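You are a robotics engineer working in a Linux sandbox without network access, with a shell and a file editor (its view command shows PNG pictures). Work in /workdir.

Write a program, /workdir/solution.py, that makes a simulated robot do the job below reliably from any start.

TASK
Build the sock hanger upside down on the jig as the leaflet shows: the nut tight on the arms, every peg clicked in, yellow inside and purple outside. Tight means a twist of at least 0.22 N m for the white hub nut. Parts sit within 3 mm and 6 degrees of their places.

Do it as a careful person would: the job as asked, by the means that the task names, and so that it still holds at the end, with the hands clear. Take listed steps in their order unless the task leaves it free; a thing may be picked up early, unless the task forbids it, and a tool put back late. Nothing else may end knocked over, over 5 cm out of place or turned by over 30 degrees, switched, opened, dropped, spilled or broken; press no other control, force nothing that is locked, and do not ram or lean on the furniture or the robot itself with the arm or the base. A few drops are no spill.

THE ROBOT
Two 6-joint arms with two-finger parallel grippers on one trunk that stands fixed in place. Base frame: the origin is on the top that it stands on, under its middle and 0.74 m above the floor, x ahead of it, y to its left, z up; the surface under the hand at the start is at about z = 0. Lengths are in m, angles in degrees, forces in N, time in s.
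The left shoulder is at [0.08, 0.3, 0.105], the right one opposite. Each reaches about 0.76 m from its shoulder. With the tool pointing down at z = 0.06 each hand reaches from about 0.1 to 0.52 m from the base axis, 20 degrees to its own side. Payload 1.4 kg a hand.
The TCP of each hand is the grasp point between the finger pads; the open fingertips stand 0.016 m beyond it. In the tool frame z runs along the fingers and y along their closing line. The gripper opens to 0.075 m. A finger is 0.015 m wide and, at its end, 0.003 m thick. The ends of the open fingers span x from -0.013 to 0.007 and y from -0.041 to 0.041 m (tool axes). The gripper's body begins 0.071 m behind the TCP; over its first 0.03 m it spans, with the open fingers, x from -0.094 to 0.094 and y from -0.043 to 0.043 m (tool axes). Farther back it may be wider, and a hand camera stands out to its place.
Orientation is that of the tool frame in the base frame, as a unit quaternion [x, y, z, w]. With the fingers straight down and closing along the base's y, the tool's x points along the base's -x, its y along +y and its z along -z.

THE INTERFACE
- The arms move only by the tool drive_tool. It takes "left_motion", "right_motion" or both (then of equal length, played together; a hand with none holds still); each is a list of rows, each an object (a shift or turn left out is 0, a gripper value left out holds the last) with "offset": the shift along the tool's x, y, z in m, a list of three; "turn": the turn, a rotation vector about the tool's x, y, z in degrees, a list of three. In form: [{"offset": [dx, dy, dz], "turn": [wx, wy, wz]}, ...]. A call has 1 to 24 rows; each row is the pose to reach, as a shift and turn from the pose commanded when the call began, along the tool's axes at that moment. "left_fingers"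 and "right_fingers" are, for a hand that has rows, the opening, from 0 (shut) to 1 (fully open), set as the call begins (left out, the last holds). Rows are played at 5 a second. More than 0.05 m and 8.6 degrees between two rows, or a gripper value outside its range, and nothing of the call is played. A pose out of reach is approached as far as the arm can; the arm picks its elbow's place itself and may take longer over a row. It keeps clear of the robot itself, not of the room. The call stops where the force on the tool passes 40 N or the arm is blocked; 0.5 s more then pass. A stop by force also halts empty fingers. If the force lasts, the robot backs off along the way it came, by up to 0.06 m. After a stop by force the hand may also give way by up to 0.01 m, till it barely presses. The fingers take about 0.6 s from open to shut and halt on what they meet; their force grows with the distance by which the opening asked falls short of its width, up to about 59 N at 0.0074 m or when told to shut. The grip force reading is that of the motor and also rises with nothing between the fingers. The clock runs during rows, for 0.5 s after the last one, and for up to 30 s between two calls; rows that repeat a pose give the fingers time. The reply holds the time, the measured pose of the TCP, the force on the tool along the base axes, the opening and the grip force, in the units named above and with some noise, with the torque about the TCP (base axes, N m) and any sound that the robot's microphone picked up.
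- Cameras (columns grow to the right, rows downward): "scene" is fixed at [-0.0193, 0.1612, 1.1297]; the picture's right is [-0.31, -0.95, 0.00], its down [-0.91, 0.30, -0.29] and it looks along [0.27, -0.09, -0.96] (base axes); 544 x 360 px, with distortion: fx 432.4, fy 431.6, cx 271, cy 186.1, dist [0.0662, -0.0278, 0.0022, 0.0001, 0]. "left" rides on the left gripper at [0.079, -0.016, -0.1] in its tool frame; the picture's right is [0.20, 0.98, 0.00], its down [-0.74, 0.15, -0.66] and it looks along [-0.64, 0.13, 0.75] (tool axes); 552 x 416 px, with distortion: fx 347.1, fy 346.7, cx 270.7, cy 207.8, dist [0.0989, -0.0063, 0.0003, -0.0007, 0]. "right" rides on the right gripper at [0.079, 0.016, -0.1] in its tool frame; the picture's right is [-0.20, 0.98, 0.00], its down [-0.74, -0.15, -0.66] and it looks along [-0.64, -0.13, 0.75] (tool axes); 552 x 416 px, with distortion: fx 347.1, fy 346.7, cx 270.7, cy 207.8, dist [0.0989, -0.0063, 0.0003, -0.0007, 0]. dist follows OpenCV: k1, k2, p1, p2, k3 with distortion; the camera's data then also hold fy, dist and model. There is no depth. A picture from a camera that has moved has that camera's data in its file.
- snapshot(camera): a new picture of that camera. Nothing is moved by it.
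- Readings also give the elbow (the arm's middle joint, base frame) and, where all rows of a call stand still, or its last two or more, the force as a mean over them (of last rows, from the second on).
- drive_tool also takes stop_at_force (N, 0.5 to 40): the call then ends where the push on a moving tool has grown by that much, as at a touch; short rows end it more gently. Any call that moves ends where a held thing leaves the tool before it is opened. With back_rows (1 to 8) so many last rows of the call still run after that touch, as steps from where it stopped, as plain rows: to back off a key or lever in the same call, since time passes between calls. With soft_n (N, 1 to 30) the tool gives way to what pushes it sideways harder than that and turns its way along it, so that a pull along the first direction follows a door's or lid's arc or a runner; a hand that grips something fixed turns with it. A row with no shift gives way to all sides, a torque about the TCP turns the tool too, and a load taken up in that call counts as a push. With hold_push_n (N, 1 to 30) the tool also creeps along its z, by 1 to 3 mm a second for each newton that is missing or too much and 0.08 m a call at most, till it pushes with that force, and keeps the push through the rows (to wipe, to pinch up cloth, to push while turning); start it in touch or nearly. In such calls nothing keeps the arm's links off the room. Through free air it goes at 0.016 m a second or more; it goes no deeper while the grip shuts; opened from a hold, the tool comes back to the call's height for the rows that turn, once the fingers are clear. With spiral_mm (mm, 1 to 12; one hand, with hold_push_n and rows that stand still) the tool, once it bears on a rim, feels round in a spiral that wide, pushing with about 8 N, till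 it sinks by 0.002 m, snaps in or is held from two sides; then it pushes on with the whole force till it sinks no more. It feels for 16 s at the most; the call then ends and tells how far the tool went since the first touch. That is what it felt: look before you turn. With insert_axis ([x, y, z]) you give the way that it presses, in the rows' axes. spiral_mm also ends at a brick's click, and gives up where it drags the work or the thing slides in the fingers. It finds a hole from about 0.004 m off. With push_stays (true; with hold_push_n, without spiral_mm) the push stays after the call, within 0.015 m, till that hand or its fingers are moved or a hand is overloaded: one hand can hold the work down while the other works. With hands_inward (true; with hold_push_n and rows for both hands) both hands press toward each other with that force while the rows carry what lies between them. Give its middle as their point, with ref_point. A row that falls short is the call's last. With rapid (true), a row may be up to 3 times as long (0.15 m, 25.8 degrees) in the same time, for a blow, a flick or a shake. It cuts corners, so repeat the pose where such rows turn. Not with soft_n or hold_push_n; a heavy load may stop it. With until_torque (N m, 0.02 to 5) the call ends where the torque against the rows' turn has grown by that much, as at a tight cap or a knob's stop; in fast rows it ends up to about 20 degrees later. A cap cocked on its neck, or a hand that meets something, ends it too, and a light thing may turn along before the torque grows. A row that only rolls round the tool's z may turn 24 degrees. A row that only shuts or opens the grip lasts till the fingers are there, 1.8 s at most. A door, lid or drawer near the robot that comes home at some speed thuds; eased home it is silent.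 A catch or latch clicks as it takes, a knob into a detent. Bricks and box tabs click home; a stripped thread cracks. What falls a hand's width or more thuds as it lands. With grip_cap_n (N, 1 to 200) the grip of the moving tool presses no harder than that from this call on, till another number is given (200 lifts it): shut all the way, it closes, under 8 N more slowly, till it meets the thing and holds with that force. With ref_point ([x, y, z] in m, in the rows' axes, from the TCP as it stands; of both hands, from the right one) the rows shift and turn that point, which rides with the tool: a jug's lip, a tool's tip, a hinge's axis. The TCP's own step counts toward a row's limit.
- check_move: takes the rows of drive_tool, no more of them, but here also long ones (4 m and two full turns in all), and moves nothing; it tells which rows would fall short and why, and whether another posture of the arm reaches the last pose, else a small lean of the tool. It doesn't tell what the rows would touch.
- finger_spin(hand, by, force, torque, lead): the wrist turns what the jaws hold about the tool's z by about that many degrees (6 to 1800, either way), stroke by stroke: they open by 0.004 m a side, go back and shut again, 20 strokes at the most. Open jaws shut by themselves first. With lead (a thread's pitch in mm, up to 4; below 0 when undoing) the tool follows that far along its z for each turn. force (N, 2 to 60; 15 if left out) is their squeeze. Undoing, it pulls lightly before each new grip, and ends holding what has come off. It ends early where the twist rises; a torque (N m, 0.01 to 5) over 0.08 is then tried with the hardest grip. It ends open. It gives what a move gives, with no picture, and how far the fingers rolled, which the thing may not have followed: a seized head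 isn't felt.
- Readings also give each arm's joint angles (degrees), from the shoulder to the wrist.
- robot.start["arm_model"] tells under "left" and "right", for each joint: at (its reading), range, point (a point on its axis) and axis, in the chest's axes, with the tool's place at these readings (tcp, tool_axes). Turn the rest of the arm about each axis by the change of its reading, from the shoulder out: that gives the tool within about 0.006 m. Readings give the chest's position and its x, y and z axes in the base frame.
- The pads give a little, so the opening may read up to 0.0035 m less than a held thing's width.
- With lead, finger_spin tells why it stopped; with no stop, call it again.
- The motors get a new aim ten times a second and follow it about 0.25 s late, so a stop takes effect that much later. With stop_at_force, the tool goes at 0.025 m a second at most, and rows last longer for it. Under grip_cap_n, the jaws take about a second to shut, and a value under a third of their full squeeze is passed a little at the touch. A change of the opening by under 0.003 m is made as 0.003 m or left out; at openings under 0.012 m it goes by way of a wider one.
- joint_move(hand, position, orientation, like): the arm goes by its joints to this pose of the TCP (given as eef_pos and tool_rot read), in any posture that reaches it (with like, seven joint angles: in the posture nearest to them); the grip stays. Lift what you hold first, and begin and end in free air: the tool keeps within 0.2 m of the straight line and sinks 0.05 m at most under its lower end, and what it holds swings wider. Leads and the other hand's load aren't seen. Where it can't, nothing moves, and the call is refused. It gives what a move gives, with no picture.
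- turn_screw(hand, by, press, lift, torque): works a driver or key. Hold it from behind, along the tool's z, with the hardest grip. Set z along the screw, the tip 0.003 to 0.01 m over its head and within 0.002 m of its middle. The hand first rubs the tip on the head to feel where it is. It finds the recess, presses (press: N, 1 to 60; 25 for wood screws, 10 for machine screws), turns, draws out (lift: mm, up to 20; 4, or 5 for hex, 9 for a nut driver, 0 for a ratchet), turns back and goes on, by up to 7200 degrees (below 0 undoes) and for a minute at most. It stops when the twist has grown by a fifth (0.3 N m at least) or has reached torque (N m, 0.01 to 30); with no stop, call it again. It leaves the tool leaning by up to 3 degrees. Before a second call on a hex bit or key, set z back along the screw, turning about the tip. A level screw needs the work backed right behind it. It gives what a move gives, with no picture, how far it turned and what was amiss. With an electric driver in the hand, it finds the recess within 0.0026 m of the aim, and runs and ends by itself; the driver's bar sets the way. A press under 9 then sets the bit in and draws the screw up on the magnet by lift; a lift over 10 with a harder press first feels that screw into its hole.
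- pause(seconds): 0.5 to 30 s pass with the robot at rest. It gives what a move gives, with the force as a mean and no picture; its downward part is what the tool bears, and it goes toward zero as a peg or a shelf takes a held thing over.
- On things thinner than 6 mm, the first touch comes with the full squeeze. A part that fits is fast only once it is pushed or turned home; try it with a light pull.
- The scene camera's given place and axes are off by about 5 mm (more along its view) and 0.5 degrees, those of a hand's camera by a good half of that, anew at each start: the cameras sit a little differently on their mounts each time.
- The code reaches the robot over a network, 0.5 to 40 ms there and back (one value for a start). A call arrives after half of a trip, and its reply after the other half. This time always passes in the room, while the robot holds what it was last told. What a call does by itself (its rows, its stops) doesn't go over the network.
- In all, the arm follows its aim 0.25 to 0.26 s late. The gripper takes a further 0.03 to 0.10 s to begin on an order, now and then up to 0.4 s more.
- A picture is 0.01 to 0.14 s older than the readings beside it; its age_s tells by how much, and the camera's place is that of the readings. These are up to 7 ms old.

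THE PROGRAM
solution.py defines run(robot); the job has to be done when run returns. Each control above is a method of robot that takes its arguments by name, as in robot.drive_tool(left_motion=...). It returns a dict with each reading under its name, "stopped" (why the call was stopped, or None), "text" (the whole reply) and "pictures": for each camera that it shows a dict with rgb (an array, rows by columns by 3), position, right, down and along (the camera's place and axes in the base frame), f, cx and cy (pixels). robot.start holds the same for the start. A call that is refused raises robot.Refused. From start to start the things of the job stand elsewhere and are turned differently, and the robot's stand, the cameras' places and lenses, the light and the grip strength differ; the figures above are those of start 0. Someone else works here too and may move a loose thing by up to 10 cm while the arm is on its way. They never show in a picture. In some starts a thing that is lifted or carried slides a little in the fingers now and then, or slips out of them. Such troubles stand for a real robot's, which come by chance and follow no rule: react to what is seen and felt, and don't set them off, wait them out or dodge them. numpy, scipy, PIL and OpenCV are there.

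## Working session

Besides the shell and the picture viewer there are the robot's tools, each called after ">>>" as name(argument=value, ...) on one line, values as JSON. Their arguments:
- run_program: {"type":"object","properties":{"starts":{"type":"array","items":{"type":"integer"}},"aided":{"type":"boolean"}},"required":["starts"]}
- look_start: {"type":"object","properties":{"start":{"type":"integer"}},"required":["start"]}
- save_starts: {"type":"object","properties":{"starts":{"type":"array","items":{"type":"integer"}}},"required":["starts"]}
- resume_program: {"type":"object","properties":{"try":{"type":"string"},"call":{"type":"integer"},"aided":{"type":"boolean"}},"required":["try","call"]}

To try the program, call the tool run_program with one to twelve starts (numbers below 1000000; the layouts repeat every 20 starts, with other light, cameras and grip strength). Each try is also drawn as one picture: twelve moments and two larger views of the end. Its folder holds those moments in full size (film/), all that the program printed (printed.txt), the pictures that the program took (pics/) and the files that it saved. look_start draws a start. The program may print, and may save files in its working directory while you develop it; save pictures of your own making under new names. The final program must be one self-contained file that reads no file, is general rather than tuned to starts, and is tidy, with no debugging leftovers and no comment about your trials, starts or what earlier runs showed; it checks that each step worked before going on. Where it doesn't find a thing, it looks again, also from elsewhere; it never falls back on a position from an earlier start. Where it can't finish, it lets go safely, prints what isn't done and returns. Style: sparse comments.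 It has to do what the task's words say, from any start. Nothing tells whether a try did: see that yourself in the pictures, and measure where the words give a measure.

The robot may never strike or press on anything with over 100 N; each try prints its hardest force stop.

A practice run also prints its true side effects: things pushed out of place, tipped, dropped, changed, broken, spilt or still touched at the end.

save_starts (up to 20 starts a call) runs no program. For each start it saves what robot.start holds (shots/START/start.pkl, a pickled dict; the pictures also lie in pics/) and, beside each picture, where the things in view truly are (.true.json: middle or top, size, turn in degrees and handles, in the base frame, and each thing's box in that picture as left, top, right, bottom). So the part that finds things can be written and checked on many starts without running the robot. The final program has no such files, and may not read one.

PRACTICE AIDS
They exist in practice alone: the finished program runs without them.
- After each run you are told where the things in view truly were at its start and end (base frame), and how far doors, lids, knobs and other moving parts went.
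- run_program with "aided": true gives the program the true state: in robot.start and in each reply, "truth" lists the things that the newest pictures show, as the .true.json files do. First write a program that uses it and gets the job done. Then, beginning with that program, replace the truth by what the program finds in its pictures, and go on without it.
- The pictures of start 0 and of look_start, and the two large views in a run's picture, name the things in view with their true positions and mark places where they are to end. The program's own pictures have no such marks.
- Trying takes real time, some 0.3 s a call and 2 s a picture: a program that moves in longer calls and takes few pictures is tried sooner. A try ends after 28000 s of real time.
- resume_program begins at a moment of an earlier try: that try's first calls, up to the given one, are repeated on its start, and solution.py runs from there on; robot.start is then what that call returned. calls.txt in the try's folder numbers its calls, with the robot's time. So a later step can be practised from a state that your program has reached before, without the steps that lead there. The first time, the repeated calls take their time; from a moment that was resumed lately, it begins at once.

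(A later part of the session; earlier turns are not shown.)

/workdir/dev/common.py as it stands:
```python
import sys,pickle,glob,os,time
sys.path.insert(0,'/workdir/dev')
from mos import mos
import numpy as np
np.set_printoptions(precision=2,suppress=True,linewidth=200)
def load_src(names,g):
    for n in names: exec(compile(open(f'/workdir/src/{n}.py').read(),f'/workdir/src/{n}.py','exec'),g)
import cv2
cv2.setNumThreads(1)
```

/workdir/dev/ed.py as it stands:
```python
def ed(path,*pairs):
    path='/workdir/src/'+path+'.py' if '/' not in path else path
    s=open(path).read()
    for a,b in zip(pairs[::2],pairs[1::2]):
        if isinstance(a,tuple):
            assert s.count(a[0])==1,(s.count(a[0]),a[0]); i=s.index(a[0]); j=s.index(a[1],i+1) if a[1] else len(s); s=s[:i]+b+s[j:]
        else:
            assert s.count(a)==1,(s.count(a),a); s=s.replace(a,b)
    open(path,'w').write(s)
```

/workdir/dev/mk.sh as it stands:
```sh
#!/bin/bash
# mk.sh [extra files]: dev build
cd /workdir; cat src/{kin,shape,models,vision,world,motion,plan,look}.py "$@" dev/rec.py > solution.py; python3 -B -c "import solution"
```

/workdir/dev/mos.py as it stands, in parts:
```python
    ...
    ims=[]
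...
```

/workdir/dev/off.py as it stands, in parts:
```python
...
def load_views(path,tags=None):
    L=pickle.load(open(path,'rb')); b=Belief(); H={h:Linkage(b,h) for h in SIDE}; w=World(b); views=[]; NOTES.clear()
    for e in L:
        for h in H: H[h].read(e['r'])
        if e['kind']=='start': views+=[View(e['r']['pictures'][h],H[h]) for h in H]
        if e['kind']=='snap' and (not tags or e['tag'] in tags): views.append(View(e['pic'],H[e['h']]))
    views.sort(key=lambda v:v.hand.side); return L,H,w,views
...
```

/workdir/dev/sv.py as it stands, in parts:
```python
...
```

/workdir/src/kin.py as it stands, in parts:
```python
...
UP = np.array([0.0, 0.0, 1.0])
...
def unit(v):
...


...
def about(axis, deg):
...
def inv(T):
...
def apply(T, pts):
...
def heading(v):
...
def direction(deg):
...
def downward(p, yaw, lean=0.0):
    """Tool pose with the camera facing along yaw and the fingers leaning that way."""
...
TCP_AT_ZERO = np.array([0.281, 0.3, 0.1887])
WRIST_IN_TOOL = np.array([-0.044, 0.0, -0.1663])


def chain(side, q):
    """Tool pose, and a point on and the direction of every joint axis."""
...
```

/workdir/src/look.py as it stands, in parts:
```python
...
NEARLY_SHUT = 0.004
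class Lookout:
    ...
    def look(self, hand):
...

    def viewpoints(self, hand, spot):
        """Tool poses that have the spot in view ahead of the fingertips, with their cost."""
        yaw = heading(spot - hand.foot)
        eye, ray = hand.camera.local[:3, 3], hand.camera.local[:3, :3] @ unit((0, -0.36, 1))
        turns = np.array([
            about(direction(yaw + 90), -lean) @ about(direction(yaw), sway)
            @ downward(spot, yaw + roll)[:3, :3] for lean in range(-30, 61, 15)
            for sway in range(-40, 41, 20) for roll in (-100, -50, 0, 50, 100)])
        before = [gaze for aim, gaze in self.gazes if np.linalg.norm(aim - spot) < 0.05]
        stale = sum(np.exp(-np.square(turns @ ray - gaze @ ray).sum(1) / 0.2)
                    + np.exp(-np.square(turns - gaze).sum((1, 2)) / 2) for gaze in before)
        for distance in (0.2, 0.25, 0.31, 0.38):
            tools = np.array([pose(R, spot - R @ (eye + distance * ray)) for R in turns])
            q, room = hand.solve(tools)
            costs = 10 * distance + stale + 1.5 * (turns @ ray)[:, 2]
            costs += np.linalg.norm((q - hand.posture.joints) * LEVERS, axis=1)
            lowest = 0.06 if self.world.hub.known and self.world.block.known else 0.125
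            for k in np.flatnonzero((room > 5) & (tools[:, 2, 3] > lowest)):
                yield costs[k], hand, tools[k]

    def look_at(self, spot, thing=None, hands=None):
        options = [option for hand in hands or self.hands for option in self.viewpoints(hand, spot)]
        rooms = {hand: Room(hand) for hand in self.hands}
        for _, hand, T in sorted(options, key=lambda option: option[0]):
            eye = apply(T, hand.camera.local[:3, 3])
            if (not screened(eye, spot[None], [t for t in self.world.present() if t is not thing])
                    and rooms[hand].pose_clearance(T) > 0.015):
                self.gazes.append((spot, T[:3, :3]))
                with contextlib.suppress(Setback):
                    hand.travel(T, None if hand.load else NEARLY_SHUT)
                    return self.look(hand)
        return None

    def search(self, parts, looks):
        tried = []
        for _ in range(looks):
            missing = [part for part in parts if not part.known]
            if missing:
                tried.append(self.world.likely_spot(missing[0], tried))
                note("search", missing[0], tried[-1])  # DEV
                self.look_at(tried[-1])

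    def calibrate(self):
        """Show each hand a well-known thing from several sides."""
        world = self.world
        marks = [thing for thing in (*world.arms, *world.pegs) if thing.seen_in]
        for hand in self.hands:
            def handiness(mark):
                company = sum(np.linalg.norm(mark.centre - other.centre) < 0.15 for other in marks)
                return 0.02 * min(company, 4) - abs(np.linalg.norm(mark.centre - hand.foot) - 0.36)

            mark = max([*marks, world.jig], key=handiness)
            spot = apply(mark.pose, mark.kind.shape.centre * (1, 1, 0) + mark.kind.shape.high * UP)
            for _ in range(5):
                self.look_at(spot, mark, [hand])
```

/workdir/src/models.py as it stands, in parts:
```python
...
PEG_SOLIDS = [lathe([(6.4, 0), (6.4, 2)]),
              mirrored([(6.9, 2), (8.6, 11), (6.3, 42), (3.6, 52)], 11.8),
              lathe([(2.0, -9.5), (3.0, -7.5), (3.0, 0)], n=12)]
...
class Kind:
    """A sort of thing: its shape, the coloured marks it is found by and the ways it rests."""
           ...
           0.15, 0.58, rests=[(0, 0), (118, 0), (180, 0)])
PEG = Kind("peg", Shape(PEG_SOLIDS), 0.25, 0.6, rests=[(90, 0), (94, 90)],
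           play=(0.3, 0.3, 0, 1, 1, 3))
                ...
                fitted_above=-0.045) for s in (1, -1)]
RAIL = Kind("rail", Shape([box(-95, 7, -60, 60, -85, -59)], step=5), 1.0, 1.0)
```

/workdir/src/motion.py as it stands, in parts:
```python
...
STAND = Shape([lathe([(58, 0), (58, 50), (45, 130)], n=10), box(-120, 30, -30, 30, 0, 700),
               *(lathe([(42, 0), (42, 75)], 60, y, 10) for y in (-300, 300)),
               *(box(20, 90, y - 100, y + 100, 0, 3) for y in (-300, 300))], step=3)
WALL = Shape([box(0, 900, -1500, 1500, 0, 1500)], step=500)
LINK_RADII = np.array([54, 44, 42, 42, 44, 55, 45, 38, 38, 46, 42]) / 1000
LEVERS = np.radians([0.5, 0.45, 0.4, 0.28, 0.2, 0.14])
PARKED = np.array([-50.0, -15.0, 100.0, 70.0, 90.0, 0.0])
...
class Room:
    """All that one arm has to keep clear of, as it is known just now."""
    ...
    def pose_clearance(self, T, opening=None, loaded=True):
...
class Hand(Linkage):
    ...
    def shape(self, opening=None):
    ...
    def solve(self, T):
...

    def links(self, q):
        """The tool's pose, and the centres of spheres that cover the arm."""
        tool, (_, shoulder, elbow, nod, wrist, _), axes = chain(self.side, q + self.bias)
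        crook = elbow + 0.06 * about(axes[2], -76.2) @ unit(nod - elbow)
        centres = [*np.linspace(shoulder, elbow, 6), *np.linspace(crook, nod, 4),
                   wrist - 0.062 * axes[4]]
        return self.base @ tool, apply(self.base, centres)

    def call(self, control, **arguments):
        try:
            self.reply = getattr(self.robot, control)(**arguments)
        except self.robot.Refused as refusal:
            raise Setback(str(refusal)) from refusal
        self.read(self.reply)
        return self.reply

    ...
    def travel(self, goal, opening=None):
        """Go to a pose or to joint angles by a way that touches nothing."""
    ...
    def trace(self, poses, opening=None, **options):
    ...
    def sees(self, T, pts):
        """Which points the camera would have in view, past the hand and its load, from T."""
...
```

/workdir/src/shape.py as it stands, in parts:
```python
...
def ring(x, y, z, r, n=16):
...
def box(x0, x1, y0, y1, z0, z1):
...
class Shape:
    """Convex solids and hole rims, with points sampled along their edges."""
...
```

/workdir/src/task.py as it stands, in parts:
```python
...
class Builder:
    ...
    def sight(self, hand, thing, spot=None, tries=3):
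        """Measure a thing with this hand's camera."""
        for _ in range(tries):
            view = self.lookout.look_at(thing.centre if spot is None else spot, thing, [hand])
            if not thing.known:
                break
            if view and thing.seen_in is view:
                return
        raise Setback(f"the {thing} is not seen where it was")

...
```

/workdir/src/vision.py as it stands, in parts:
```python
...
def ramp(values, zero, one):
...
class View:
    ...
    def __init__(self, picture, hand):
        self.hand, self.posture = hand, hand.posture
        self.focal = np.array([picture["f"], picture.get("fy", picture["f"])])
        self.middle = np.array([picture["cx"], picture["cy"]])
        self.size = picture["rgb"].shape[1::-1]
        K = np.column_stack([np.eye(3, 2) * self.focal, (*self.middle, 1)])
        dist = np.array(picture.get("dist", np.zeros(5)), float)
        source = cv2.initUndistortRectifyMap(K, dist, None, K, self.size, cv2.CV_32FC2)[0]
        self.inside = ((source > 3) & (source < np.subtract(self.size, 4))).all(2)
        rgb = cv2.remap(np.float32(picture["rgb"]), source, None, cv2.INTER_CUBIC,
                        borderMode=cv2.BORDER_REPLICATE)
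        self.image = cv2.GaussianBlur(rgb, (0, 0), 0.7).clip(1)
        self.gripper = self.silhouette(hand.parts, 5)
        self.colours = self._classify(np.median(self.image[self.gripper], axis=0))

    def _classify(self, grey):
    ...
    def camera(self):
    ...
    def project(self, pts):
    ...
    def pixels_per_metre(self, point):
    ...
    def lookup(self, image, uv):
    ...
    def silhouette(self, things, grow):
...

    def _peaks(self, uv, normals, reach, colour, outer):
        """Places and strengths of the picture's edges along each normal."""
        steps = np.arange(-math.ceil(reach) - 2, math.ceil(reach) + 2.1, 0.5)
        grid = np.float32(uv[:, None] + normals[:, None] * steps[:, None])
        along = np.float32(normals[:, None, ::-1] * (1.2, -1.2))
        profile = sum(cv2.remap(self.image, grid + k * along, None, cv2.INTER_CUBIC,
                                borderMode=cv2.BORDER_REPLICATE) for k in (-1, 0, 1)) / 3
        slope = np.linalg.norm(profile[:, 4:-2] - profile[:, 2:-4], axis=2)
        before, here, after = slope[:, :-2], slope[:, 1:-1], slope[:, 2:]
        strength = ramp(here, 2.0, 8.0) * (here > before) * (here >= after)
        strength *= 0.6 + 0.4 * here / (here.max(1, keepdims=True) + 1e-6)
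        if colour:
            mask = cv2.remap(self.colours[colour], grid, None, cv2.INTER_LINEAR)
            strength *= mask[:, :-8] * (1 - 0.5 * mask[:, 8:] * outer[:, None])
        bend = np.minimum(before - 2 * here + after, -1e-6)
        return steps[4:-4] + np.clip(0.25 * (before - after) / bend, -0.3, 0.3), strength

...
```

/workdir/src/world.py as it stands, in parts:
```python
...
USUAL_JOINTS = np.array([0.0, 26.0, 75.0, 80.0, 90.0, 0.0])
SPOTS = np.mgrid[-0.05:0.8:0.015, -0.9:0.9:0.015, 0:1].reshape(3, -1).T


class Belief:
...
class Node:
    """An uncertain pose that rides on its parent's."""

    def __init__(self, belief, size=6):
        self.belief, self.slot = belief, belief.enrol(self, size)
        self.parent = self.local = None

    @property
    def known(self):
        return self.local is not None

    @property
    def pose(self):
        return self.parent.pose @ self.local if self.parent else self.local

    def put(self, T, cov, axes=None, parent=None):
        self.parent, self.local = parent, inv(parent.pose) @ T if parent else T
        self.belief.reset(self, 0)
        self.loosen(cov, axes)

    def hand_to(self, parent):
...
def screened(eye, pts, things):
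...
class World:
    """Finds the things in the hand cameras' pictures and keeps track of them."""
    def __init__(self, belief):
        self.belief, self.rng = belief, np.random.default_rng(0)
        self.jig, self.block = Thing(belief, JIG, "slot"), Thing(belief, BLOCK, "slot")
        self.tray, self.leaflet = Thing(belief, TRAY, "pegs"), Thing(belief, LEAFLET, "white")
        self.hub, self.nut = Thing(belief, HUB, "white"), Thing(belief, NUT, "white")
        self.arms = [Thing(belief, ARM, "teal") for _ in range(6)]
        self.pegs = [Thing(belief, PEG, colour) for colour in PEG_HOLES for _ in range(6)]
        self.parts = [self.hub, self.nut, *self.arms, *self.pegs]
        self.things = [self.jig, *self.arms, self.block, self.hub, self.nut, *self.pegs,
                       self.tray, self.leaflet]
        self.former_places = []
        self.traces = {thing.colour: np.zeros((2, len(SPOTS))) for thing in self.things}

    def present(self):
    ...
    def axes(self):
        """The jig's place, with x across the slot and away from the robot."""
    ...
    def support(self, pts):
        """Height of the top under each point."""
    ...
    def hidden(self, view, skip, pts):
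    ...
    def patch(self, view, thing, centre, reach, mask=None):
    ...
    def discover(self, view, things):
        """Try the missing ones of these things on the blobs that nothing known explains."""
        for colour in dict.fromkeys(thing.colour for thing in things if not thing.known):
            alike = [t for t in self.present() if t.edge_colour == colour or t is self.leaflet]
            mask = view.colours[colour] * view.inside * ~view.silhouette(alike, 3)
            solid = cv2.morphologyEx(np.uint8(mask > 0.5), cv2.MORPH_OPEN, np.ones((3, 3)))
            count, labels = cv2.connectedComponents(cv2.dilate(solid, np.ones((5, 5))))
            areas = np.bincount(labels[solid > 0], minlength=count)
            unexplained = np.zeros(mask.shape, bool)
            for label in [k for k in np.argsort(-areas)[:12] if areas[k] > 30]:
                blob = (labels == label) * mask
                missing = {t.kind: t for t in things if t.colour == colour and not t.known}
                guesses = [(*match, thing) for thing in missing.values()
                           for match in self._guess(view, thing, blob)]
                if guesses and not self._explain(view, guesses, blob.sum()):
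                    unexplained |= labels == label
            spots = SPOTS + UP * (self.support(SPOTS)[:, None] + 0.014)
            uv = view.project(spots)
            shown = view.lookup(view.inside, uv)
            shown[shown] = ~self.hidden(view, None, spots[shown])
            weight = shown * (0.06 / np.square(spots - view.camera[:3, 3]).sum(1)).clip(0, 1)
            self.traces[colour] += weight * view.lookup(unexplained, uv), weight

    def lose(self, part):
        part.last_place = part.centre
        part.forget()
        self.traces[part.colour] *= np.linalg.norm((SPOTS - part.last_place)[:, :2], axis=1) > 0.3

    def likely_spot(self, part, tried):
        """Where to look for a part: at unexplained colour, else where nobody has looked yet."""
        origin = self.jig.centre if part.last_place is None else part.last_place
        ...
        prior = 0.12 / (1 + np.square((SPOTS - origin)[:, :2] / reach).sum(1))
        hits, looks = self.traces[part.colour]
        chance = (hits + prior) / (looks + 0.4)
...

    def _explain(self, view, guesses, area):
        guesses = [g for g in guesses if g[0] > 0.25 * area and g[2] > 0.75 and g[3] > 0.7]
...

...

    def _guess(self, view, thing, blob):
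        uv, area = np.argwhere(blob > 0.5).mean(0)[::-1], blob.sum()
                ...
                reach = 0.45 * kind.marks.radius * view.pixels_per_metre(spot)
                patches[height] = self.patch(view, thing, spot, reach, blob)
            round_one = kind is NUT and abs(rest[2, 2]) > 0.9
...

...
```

View /workdir/v/a.png

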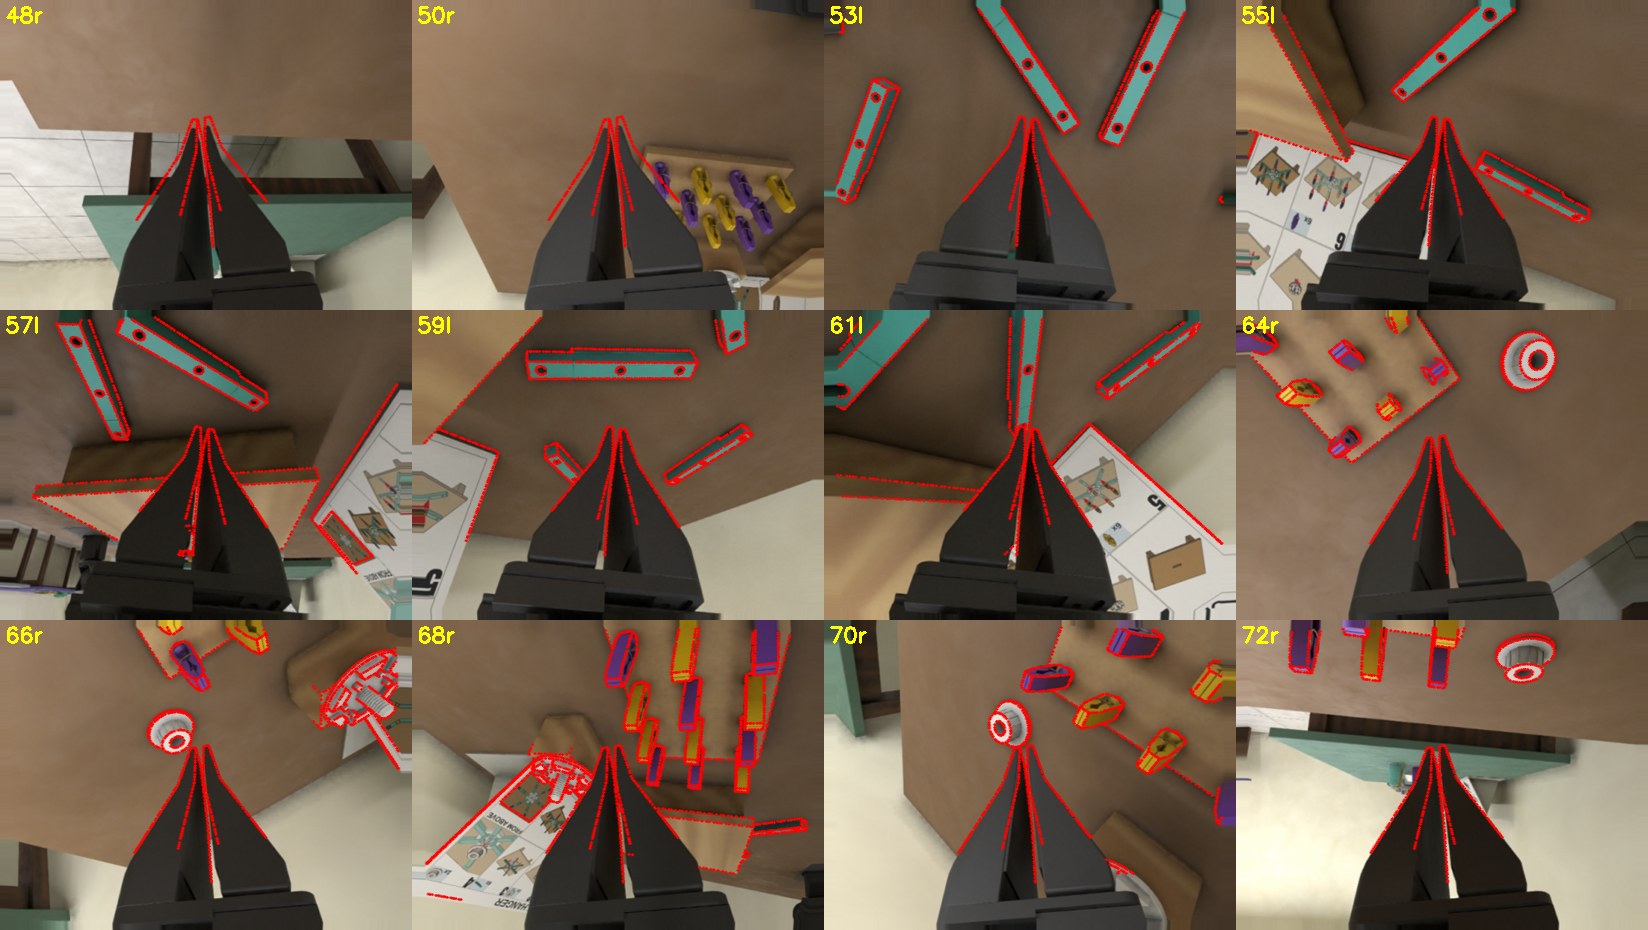

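```bash
cd /workdir && python3 dev/sv.py 2 70 z=270,0,552,220 s=2.9 raw && cp v/a.png v/b1.png && python3 dev/sv.py 2 70 z=270,0,552,220 s=2.9 && cp v/a.png v/b2.png && python3 dev/sv.py 2 68 z=270,0,552,200 s=2.9 raw && cp v/a.png v/b3.png && python3 dev/sv.py 2 68 z=270,0,552,200 s=2.9 && cp v/a.png v/b4.png && python3 dev/mos.py v/a.png 2 1 v/b1.png v/b2.png v/b3.png v/b4.png;  grep -E 'look' runs/012_start2/trace.txt | tail -5
```

```text
[64]   look nut 85 s100 r5 x0|yel 21 s34 r4 x0|yel 43 s100 r4 x5|yel 46 s100 r4 x2|pur 56 s100 r4 x1|pur 47 s42 r4 x2|pur 37 s100 r4 x4|tra 99 s37 r5 x1|yel 20 s34 r4 x0|yel 42 s100 r4 x5|yel 46 s100 r4 x1|pur 49 s42 r4 x3|pur 37 s100 r4 x2 +1pegs
[66]   look hub 70 s78 r4 x2|nut 90 s100 r3 x8 +2pegs
[68]   look jig 94 s52 r3 x3|arm 92 s76 r3 x1|blo 82 s29 r4 x0|hub 64 s74 r3 x3|yel 54 s83 r3 x1|yel 48 s78 r3 x1|yel 60 s88 r4 x1|pur 57 s81 r3 x2|pur 57 s78 r3 x1|tra 100 s37 r4 x0|lea 72 s50 r10 x3 +7pegs
[70]   look nut 79 s100 r4 x7|pur 55 s84 r5 x2 +4pegs
[72]   look nut 65 s100 r4 x3|yel 37 s60 r4 x5|pur 51 s65 r4 x1|yel 37 s60 r4 x5 +1pegs
```

View /workdir/v/a.png

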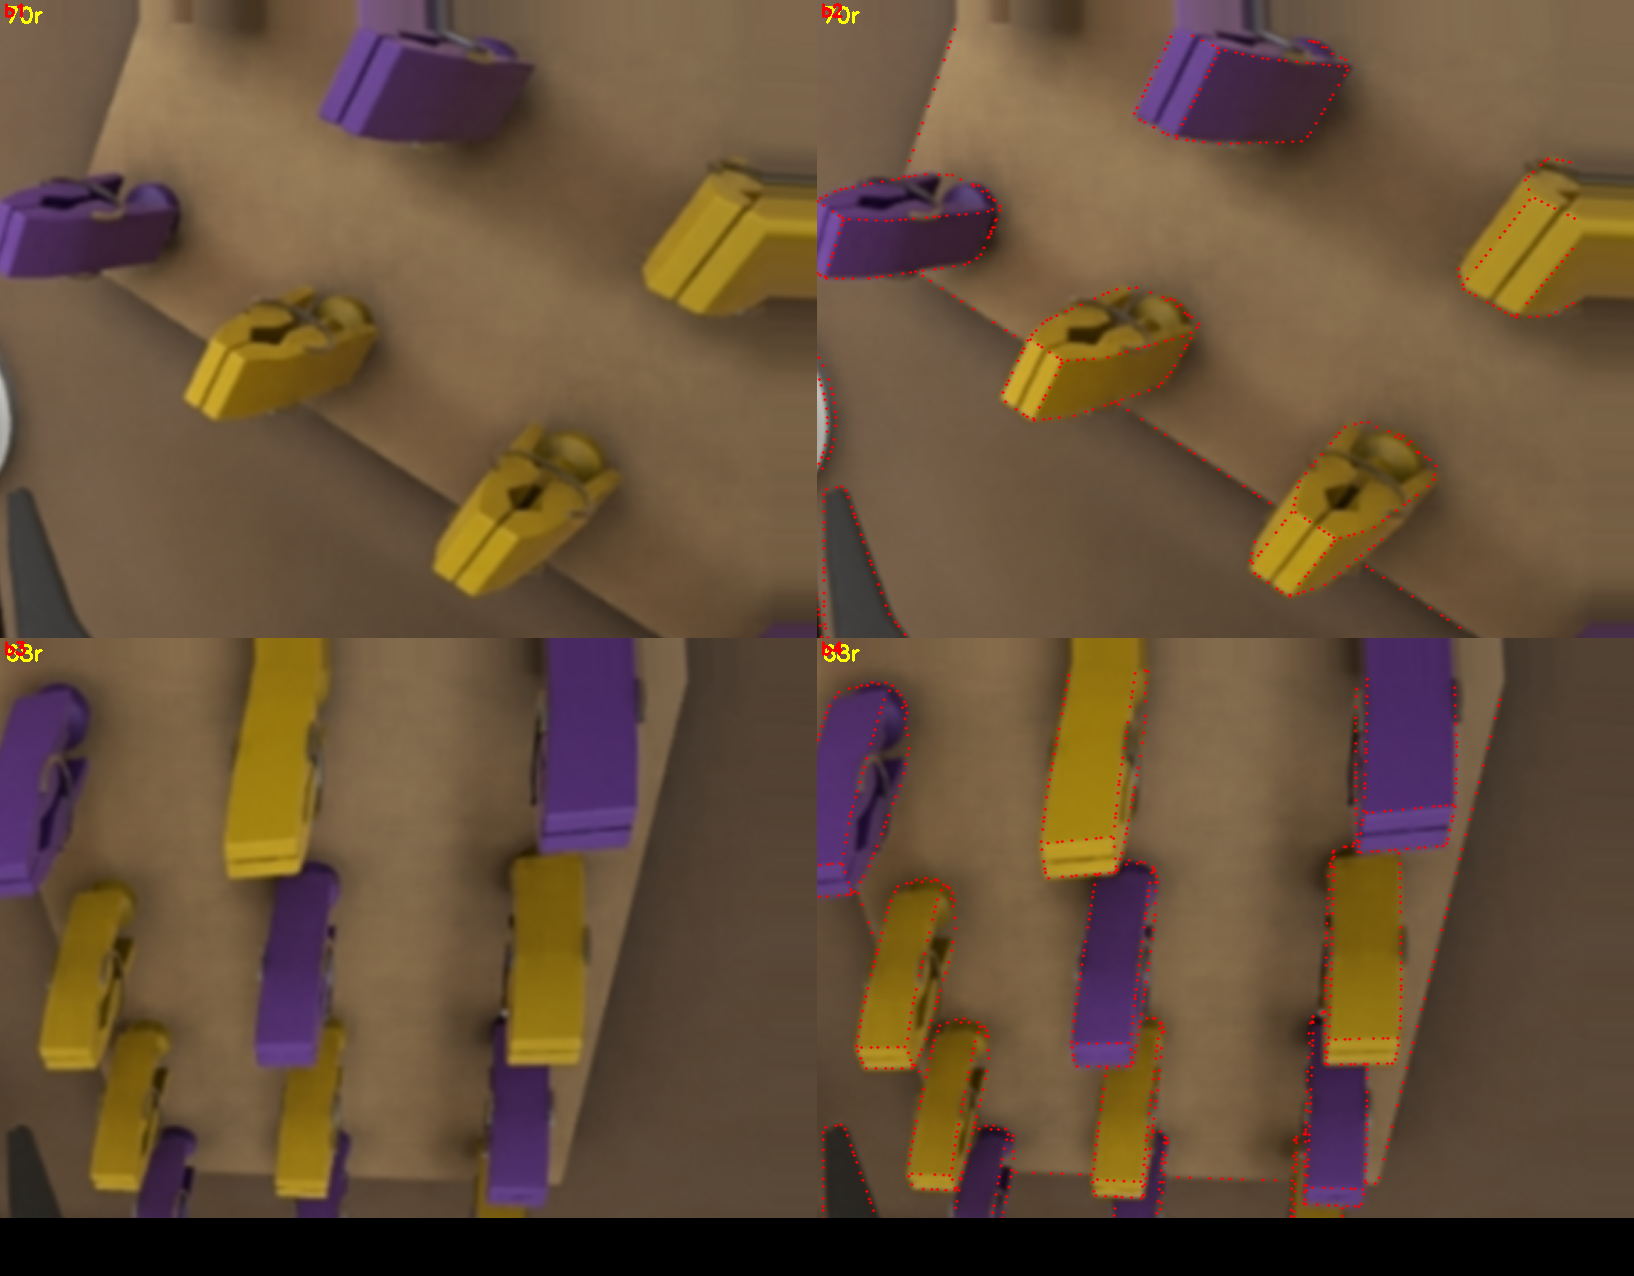

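```bash
cd /workdir/dev && python3 - <<'E'
from ed import ed
ed('world','''    @property
    def loose(self):''','''    @property
    def top(self):
        return np.append(self.centre[:2], apply(self.pose, self.kind.shape.corners)[:, 2].max())

    @property
    def loose(self):''',
'''SPOTS = np.mgrid[-0.05:0.8:0.015, -0.9:0.9:0.015, 0:1].reshape(3, -1).T
''','''SPOTS = np.mgrid[-0.05:0.8:0.015, -0.9:0.9:0.015, 0:1].reshape(3, -1).T
LAYERS = np.array([0.014, 0.066])
''',
"self.traces = {thing.colour: np.zeros((2, len(SPOTS))) for thing in self.things}",
"self.traces = {t.colour: np.zeros((2, len(LAYERS), len(SPOTS))) for t in self.things}",
('''            alike = [t for t in self.present() if t.edge_colour == colour''','''    def lose('''),
'''            alike = [t for t in self.present() if t.edge_colour == colour]
            coloured = view.colours[colour] * view.inside
            mask = coloured * ~view.silhouette(alike, 3)
            solid = cv2.morphologyEx(np.uint8(mask > 0.5), cv2.MORPH_OPEN, np.ones((3, 3)))
            count, labels = cv2.connectedComponents(cv2.dilate(solid, np.ones((5, 5))))
            areas = np.bincount(labels[solid > 0], minlength=count)
            hints = np.zeros(mask.shape)
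            for label in [k for k in np.argsort(-areas)[:12] if areas[k] > 30]:
                blob = (labels == label) * mask
                missing = {t.kind: t for t in things if t.colour == colour and not t.known}
                guesses = [(*match, thing) for thing in missing.values()
                           for match in self._guess(view, thing, blob, coloured - mask)]
                if missing and not self._explain(view, guesses, blob.sum()):
                    hints[labels == label] = view.on_wood(labels == label) if guesses else -1
            spots = self.spots().reshape(-1, 3)
            uv = view.project(spots)
            shown = view.lookup(view.inside & ~view.gripper, uv)
            shown[shown] = ~self.hidden(view, None, spots[shown])
            weight = shown * (0.06 / np.square(spots - view.camera[:3, 3]).sum(1)).clip(0, 1)
            self.traces[colour] += np.reshape([weight * view.lookup(hints, uv), weight],
                                              self.traces[colour].shape)

    def spots(self):
        return SPOTS + UP * (self.support(SPOTS) + LAYERS[:, None])[..., None]

''',
('''        hits, looks = self.traces[part.colour]''','''    def _explain'''),
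'''        layers = 2 if part is self.hub else 1
        hits, looks = self.traces[part.colour][:, :layers]
        chance, spots = (hits + prior) / (looks + 0.4), self.spots()[:layers]
        chance[1:] -= 0.3 + 10 * self.support(SPOTS)
        for spot in tried:
            chance *= 1 - 0.6 * np.exp(-np.square((spots - spot) / 0.06).sum(2))
        chance *= ramp(STAND.distance(spots[0]), 0.005, 0.03) * ramp(SPOTS[:, 0], -0.1, 0.1)
        chance *= np.hypot(SPOTS[:, 0] - 0.06, abs(SPOTS[:, 1]) - 0.3) < 0.78
        chance *= abs(apply(inv(self.axes()), SPOTS)[:, 0] + 0.05) < 0.41
        if self.leaflet.known:
            x, y, _ = apply(inv(self.leaflet.pose), SPOTS).T
            chance *= (x < -0.01) | (abs(y) > 0.23)
        return spots.reshape(-1, 3)[chance.argmax()]

''',
"def _guess(self, view, thing, blob):","def _guess(self, view, thing, blob, claimed):",
"self.patch(view, thing, spot, reach, blob)","self.patch(view, thing, spot, reach, blob + claimed / 2)",
'''    @property
    def base(self):''','''    def links(self, q):
        """The tool's pose, and the centres of spheres that cover the arm."""
        tool, (_, shoulder, elbow, nod, wrist, _), axes = chain(self.side, q + self.bias)
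        crook = elbow + 0.06 * about(axes[2], -76.2) @ unit(nod - elbow)
        centres = [*np.linspace(shoulder, elbow, 6), *np.linspace(crook, nod, 4),
                   wrist - 0.062 * axes[4]]
        return self.base @ tool, apply(self.base, centres)

    @property
    def base(self):''')
ed('motion',('    def links(self, q):','    def call('),'',
"LINK_RADII = np.array([54, 44, 42, 42, 44, 55, 45, 38, 38, 46, 42]) / 1000\n","")
ed('kin','''WRIST_IN_TOOL = np.array([-0.044, 0.0, -0.1663])
''','''WRIST_IN_TOOL = np.array([-0.044, 0.0, -0.1663])
LINK_RADII = np.array([54, 44, 42, 42, 44, 55, 45, 38, 38, 46, 42]) / 1000
''')
ed('vision','''        self.colours = self._classify(np.median(self.image[self.gripper], axis=0))
''','''        grey = np.median(self.image[self.gripper], axis=0)
        self.gripper |= self._limbs()
        self.colours = self._classify(grey)

    def _limbs(self):
        canvas = np.zeros(self.size[::-1], np.uint8)
        for hand in (self.hand, self.hand.other):
            for centre, radius in zip(hand.links(hand.posture.joints)[1], LINK_RADII):
                if apply(inv(self.camera), centre)[2] > 0.05:
                    cv2.circle(canvas, self.project(centre).astype(int).tolist(),
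                               int(radius * self.pixels_per_metre(centre)), 1, -1)
        return canvas > 0
''','''    def _peaks(''','''    def on_wood(self, blob):
        """How much of a blob's surroundings has the warm tone of the table."""
        around = (cv2.dilate(np.uint8(blob), np.ones((9, 9))) > 0) & ~blob & ~self.gripper
        return ramp((self.inside & (self.warmth > 0.2))[around].sum() / (around.sum() + 1), 0.2, 0.6)

    def _peaks(''')
ed('models','RAIL = Kind("rail", Shape([box(-95, 7, -60, 60, -85, -59)]','RAIL = Kind("rail", Shape([box(-95, 7, -50, 50, -85, -59)]',
'Shape(PEG_SOLIDS), 0.25, 0.6,','Shape(PEG_SOLIDS), 0.25, 0.5,')
ed('look',('    def viewpoints(','    def search('),'''    def viewpoints(self, hand, spot):
        """Tool poses that have the spot in view ahead of the fingertips, with their cost."""
        yaw = heading(spot - hand.foot)
        eye, ray = hand.camera.local[:3, 3], hand.camera.local[:3, :3] @ unit((0, -0.36, 1))
        turns = np.array([
            about(direction(yaw + 90), -lean) @ about(direction(yaw), sway)
            @ downward(spot, yaw + roll)[:3, :3] for lean in range(-30, 76, 15)
            for sway in range(-40, 41, 20) for roll in (-100, -50, 0, 50, 100)])
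        before = [gaze for aim, gaze in self.gazes[-6:] if np.linalg.norm(aim - spot) < 0.05]
        stale = sum(np.exp(-np.square(turns @ ray - gaze @ ray).sum(1) / 0.15)
                    + 0.6 * np.exp(-np.square(turns - gaze).sum((1, 2)) / 2) for gaze in before)
        lowest = 0.06 if self.world.hub.known and self.world.block.known else 0.125
        for distance in (0.2, 0.25, 0.31, 0.38, 0.46):
            tools = np.array([pose(R, spot - R @ (eye + distance * ray)) for R in turns])
            q, room = hand.solve(tools)
            costs = 10 * distance + stale + 2 * (turns @ ray)[:, 2]
            costs += np.linalg.norm((q - hand.posture.joints) * LEVERS, axis=1)
            costs += 4 * np.linalg.norm(spot - hand.foot)
            for k in np.flatnonzero((room > 5) & (tools[:, 2, 3] > lowest)):
                yield costs[k], hand, tools[k]

    def look_at(self, spot, thing=None, hands=None):
        hands = hands or self.hands
        rooms = {hand: Room(hand) for hand in hands}
        others = [t for t in self.world.present() if t is not thing and t.parent not in hands]
        marks = spot + ring(0, 0, 0, 0.012, 4)
        options = sorted((option for hand in hands for option in self.viewpoints(hand, spot)),
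                         key=lambda option: option[0])
        usable = []
        for cost, hand, T in options:
            if len(usable) > 2 and cost > min(option[0] for option in usable):
                break
            shown = hand.sees(T, marks) & ~screened((T @ hand.camera.local)[:3, 3], marks, others)
            if rooms[hand].pose_clearance(T) > 0.015:
                usable.append((cost + 3 * (1 - shown.mean()), hand, T))
        for _, hand, T in sorted(usable, key=lambda option: option[0])[:3]:
            self.gazes.append((spot, T[:3, :3]))
            with contextlib.suppress(Setback):
                hand.travel(T, None if hand.load else NEARLY_SHUT)
                return self.look(hand)
        return None

''','''            spot = apply(mark.pose, mark.kind.shape.centre * (1, 1, 0) + mark.kind.shape.high * UP)
''','','self.look_at(spot, mark, [hand])','self.look_at(mark.top, mark, [hand])')
ed('task','thing.centre if spot is None else spot','(thing.centre + thing.top) / 2 if spot is None else spot')
ed('/workdir/dev/off.py',"w=World(b); views=[]","w=World(b); H['left'].other,H['right'].other=H['right'],H['left']; views=[]")
E
cd .. && dev/mk.sh src/task.py; cat > dev/tr.sh <<'E'
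#!/bin/bash
# tr.sh start [from to] : trace; without range only the headlines
d=$(ls -d /workdir/runs/*_start$1 | tail -1)
if [ -z "$2" ]; then grep -vE '^\[[0-9]+\]   ' $d/trace.txt | grep -vE '^ |^Trace|^$' | cut -c1-200
else awk -F'[][]' -v a=$2 -v b=$3 '$2>=a && $2<=b' $d/trace.txt | cut -c1-${W:-210}; fi | sed -E 's/np.float(64|32)//g; s/([0-9]\.[0-9]{4})[0-9]+/\1/g; s/ +/ /g'
E
chmod +x dev/tr.sh
```

```text
(no output)
```

>>> run_program(starts=[2,5], aided=true)

```text
start 2: the program ran to its end; ended at 185 s after 117 calls; force stops 0; side effects: dryer arm is still touched; picture: runs/013_start2/film.png
truly, at the start (base frame, m): hanger hub middle [0.495, -0.245, 0.056], turned -90.0 degrees; hanger arm middle [0.245, 0.248, 0.008], turned 80.0 degrees; hanger arm middle [0.215, 0.014, 0.008], turned -140.0 degrees; hanger arm middle [0.438, 0.224, 0.008], turned 135.0 degrees; hanger arm middle [0.353, 0.213, 0.008], turned 80.0 degrees; hanger arm middle [0.443, 0.415, 0.008], turned 16.0 degrees; hanger arm middle [0.573, 0.316, 0.008], turned -111.0 degrees; white hub nut middle [0.459, -0.44, 0.011], turned 70.0 degrees; yellow hanger peg middle [0.277, -0.24, 0.037], turned -90.0 degrees; yellow hanger peg middle [0.325, -0.29, 0.037], turned -90.0 degrees; yellow hanger peg middle [0.277, -0.34, 0.037], turned -90.0 degrees; yellow hanger peg middle [0.325, -0.39, 0.037], turned -90.0 degrees; yellow hanger peg middle [0.373, -0.29, 0.037], turned -90.0 degrees; yellow hanger peg middle [0.373, -0.34, 0.037], turned -90.0 degrees; purple hanger peg middle [0.277, -0.29, 0.037], turned -90.0 degrees; purple hanger peg middle [0.277, -0.39, 0.037], turned -90.0 degrees
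truly, at the end (base frame, m): hanger hub middle [0.391, 0.001, 0.062], turned -90.0 degrees; hanger arm middle [0.245, 0.248, 0.008], turned 80.0 degrees; hanger arm middle [0.216, 0.012, 0.017], turned -140.0 degrees; hanger arm middle [0.438, 0.224, 0.008], turned 135.0 degrees; hanger arm middle [0.353, 0.213, 0.008], turned 80.0 degrees; hanger arm middle [0.443, 0.415, 0.008], turned 16.0 degrees; hanger arm middle [0.573, 0.316, 0.008], turned -111.0 degrees; white hub nut middle [0.459, -0.44, 0.011], turned 70.0 degrees; yellow hanger peg middle [0.277, -0.24, 0.037], turned -90.0 degrees; yellow hanger peg middle [0.325, -0.29, 0.037], turned -90.0 degrees; yellow hanger peg middle [0.277, -0.34, 0.037], turned -90.0 degrees; yellow hanger peg middle [0.325, -0.39, 0.037], turned -90.0 degrees; yellow hanger peg middle [0.373, -0.29, 0.037], turned -90.0 degrees; yellow hanger peg middle [0.373, -0.34, 0.037], turned -90.0 degrees; purple hanger peg middle [0.277, -0.29, 0.037], turned -90.0 degrees; purple hanger peg middle [0.277, -0.39, 0.037], turned -90.0 degrees
EXC Setback('no clear way') ['set_down', 'travel', 'route']
cpu 33

start 5: the program ran to its end; ended at 230 s after 146 calls; force stops 0; side effects: none; picture: runs/013_start5/film.png
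truly, at the start (base frame, m): hanger hub middle [0.395, -0.145, 0.056], turned -90.0 degrees; hanger arm middle [0.134, 0.287, 0.008], turned -96.0 degrees; hanger arm middle [0.105, 0.43, 0.008], turned 164.0 degrees; hanger arm middle [0.456, 0.228, 0.008], turned 80.0 degrees; hanger arm middle [0.492, 0.422, 0.008], turned -166.0 degrees; hanger arm middle [0.39, 0.458, 0.008], turned -94.0 degrees; white hub nut middle [0.439, -0.283, 0.011], turned 136.0 degrees; yellow hanger peg middle [0.225, -0.19, 0.037], turned -90.0 degrees; yellow hanger peg middle [0.177, -0.24, 0.037], turned -90.0 degrees; yellow hanger peg middle [0.225, -0.29, 0.037], turned -90.0 degrees; yellow hanger peg middle [0.273, -0.19, 0.037], turned -90.0 degrees; yellow hanger peg middle [0.273, -0.24, 0.037], turned -90.0 degrees; purple hanger peg middle [0.177, -0.19, 0.037], turned -90.0 degrees; purple hanger peg middle [0.177, -0.29, 0.037], turned -90.0 degrees; purple hanger peg middle [0.225, -0.14, 0.037], turned -90.0 degrees; purple hanger peg middle [0.225, -0.24, 0.037], turned -90.0 degrees
truly, at the end (base frame, m): hanger hub middle [0.29, 0.1, 0.062], turned -90.0 degrees; hanger arm middle [0.134, 0.287, 0.008], turned -96.0 degrees; hanger arm middle [0.105, 0.43, 0.008], turned 164.0 degrees; hanger arm middle [0.456, 0.228, 0.008], turned 80.0 degrees; hanger arm middle [0.356, 0.14, 0.078], turned 30.0 degrees; hanger arm middle [0.572, 0.468, 0.008], turned -166.0 degrees; hanger arm middle [0.39, 0.458, 0.008], turned -94.0 degrees; white hub nut middle [0.439, -0.283, 0.011], turned 136.0 degrees; yellow hanger peg middle [0.177, -0.14, 0.037], turned -90.0 degrees; yellow hanger peg middle [0.225, -0.19, 0.037], turned -90.0 degrees; yellow hanger peg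 middle [0.177, -0.24, 0.037], turned -90.0 degrees; yellow hanger peg middle [0.225, -0.29, 0.037], turned -90.0 degrees; yellow hanger peg middle [0.273, -0.19, 0.037], turned -90.0 degrees; yellow hanger peg middle [0.273, -0.24, 0.037], turned -90.0 degrees; purple hanger peg middle [0.177, -0.19, 0.037], turned -90.0 degrees; purple hanger peg middle [0.177, -0.29, 0.037], turned -90.0 degrees
EXC Setback('the arm is not seen where it was') ['install', 'pick', 'sight']
cpu 39
```

```bash
cd /workdir && dev/tr.sh 2 | tail -40; dev/tr.sh 5 | tail -40
```

```text
[50] tray 0.7055
[50] leaflet 11.67 6.016
[72] MOVE hub [ 0.5 -0.25 0.06] right cost 2.031 w 0.0155 at [ 0. 0. 28.] lean 20 20 to [ 0.39 -0. 0.07] tilt 0 0 True cpu 31
[76] stale the hub lies otherwise than thought
[76] MOVE hub [ 0.5 -0.25 0.06] right cost 2.034 w 0.0155 at [ 0. 0. 28.] lean 20 20 to [ 0.39 -0. 0.07] tilt 0 0 True cpu 32
[86] gripped hub 0.0146 0.0155 ((0.0010), 0.2581)
[98] above [ 0.45 0.16 56.98]
[100] down [ 0.12 -0.07 0.91]
[101] down [ 0.15 -0.46 1.39]
[104] seated hub [ 0.48 -0.5 1.35] ((0.0015), 0.1685)
[105] MOVE arm [0.22 0.01 0.01] right cost 2.9 w 0.014 at [76. 0. 14.95] lean 20 20 to [ 0.39 -0.02 0.07] tilt 0 0 True cpu 33
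[115] gripped arm 0.0132 0.014 ((0.0007), 0.2714)
[117] Traceback (most recent call last):
<run_path>.Setback: no clear way
[50] tray 0.6877
[50] leaflet 12.65 6.23
[72] MOVE hub [ 0.39 -0.14 0.06] right cost 2.181 w 0.0155 at [ 0. 0. 28.] lean 20 20 to [0.29 0.1 0.07] tilt 0 0 True cpu 33
[83] gripped hub 0.0146 0.0155 ((0.0018), 0.2619)
[97] above [-0.96 0.52 59.56]
[99] down [0.01 0.16 0.98]
[100] down [0.29 0.29 1.21]
[103] seated hub [0.19 0.22 1.22] ((0.0012), 0.1238)
[104] search arm [0.46 0.29 0.01]
[108] search arm [0.16 0.42 0.01]
[110] search arm [0.39 0.4 0.01]
[112] search arm [0.46 0.42 0.01]
[114] MOVE arm [0.26 0.4 0.01] left cost 2.926 w 0.014 at [40. 0. 12.77] lean 10 10 to [0.31 0.11 0.07] tilt 0 0 True cpu 37
[125] gripped arm 0.0131 0.014 ((0.0013), 0.1932)
[137] above [ 0.68 -1.93 12.05]
[139] down [0.06 0.03 0.13]
[140] down [0.04 0.02 0.13]
[143] seated arm [0.25 0.2 0.81] ((0.0008), 0.7071)
[144] MOVE arm [0.49 0.42 0.01] left cost 2.32 w 0.014 at [76. 0. 13.85] lean 10 10 to [0.29 0.13 0.07] tilt 0 0 True cpu 38
[146] gone arm 0.0
[146] Traceback (most recent call last):
<run_path>.Setback: the arm is not seen where it was
```

```bash
cd /workdir && W=150 dev/tr.sh 5 114 144; python3 dev/sv.py 5 73-104 116-144 c=5
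```

```text
[114] found arm [0.54 0.45 0.01]
[114] look arm 88 s37 r3 x1|arm 0 s86 r3 x0|arm 87 s69 r3 x0|arm 0 s86 r3 x0|arm 96 s72 r60 x1 +0pegs
[114] MOVE arm [0.26 0.4 0.01] left cost 2.926 w 0.014 at [40. 0. 12.77] lean 10 10 to [0.31 0.11 0.07] tilt 0 0 True cpu 37
[115] l 194.4 tcp [250.79 432.14 90.42] lag [-1.24 0.93 -0.57] F [1.1, 1.0, 0.1] M [-0.06, 0.01, 0.04] w 0.0036 0.1 
[116] look arm 90 s33 r4 x10|arm 98 s100 r3 x3|arm 93 s100 r3 x2 +0pegs
[117] l 197.1 tcp [275.94 401.6 49.07] lag [ 0.69 1. -0.18] F [-0.9, 0.6, 0.6] M [-0.02, -0.01, 0.03] w 0.0276 0.1 
[118] look arm 86 s75 r4 x7 +0pegs
[119] l 198.4 tcp [273.48 401. 37.25] lag [ 0.35 0.97 -1.55] F [1.4, 0.3, 0.5] M [0.0, 0.03, 0.0] w 0.0276 0 
[120] l 199.3 tcp [274.08 401.42 36.98] lag [ 1.66 2.33 -0.22] F [-1.2, -0.6, -0.6] M [-0.05, -0.03, 0.02] w 0.0276 0.2 
[121] look arm 89 s79 r3 x2 +0pegs
[122] l 200.9 tcp [272.61 401.14 19.57] lag [-2.2 0.56 -1.52] F [0.7, -0.2, 1.1] M [-0.01, 0.01, 0.05] w 0.0276 0 
[123] l 201.9 tcp [272.21 401.01 19.45] lag [-1.49 0.94 -0.32] F [1.2, 0.2, 0.5] M [-0.01, -0.01, 0.02] w 0.0276 0 
[124] l 202.8 tcp [270.84 401.31 18.09] lag [-0.09 0.64 1.08] F [0.56, -0.17, -0.05] M [-0.02, -0.03, 0.01] w 0.0175 0 
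[125] l 204.5 tcp [270.86 401. 18.17] lag [-0.09 0.94 0.98] F [-0.38, -0.17, -0.01] M [0.01, 0.03, 0.01] w 0.0131 60.2 
[125] gripped arm 0.0131 0.014 ((0.0013), 0.1932)
[126] l 205.9 tcp [271.28 401.3 28.17] lag [0.13 0.48 3.31] F [-0.6, 0.4, -0.5] M [0.03, -0.02, 0.0] w 0.0131 60.2 
[127] look arm* 93 s59 r10 x1 +0pegs
[128] l 211.6 tcp [349.52 183.84 105.78] lag [1.28 0.09 1.32] F [3.6, -1.9, 1.1] M [-0.05, 0.15, 0.04] w 0.0131 60 
[129] l 212.9 tcp [346.09 136.64 107.74] lag [ 0.69 -1.84 1.34] F [-0.1, 1.0, -1.9] M [-0.05, 0.01, -0.04] w 0.0131 60.1 
[130] look arm* 83 s58 r3 x0 +0pegs
[131] l 214 tcp [346.04 135.32 101.45] lag [ 0.24 -0.54 -1.91] F [0.3, 0.6, -0.3] M [0.0, 0.04, 0.0] w 0.0131 60.6 
[132] look arm* 83 s58 r3 x0 +0pegs
[133] l 215 tcp [345.55 134.91 99.95] lag [ 0.72 -0.1 -2.39] F [0.2, 0.7, -1.2] M [0.02, 0.02, 0.0] w 0.0131 60.3 
[134] l 216 tcp [345.94 134.69 99. ] lag [ 1.09 0.98 -1.41] F [-0.7, 0.1, 0.0] M [-0.02, 0.02, 0.0] w 0.0131 60 
[135] l 216.9 tcp [346.28 135.06 98.27] lag [1.09 1.01 0.88] F [0.2, 0.2, 0.1] M [-0.01, 0.02, 0.0] w 0.0131 59.6 
[136] l 217.8 tcp [346.37 135.32 98.36] lag [ 2.02 -0.78 2.89] F [-0.2, -0.1, -0.9] M [-0.03, 0.0, 0.02] w 0.0131 59.9 
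[137] l 218.8 tcp [348.29 133.53 100.3 ] lag [-0.14 0.34 0.93] F [0.0, 0.4, -0.8] M [0.01, 0.0, 0.02] w 0.0131 60.3 
[137] above [ 0.68 -1.93 12.05]
[138] l 220.5 tcp [346.87 134.6 88.78] lag [-0.49 0.73 -2.16] F [-0.2, 0.3, 0.2] M [0.0, 0.06, -0.03] w 0.0131 60.3 
[139] l 222.2 tcp [346.82 134.85 88.37] lag [-1.4 0.67 -2.59] F [-0.3, 0.4, 1.0] M [-0.01, 0.01, 0.0] w 0.0131 60.3 
[139] down [0.06 0.03 0.13]
[140] look arm* 80 s58 r3 x0 +0pegs
[140] down [0.04 0.02 0.13]
[141] l 223.5 tcp [346.65 134.85 88.15] lag [-1.2 0.67 -2.39] F [0.85, -0.76, 1.7] M [0.0, 0.04, 0.02] w 0.027 0 
[142] l 225.5 tcp [341.75 132.45 116.06] lag [ 0.08 -0.81 3.43] F [1.3, 0.1, -0.1] M [-0.03, 0.03, -0.03] w 0.027 0.1 
[143] look arm 83 s74 r15 x1|hub 37 s43 r4 x9|hub 37 s43 r4 x9 +0pegs
[143] seated arm [0.25 0.2 0.81] ((0.0008), 0.7071)
[144] look arm 82 s74 r10 x1|hub 37 s43 r4 x12|hub 37 s43 r4 x12 +0pegs
[144] MOVE arm [0.49 0.42 0.01] left cost 2.32 w 0.014 at [76. 0. 13.85] lean 10 10 to [0.29 0.13 0.07] tilt 0 0 True cpu 38
```

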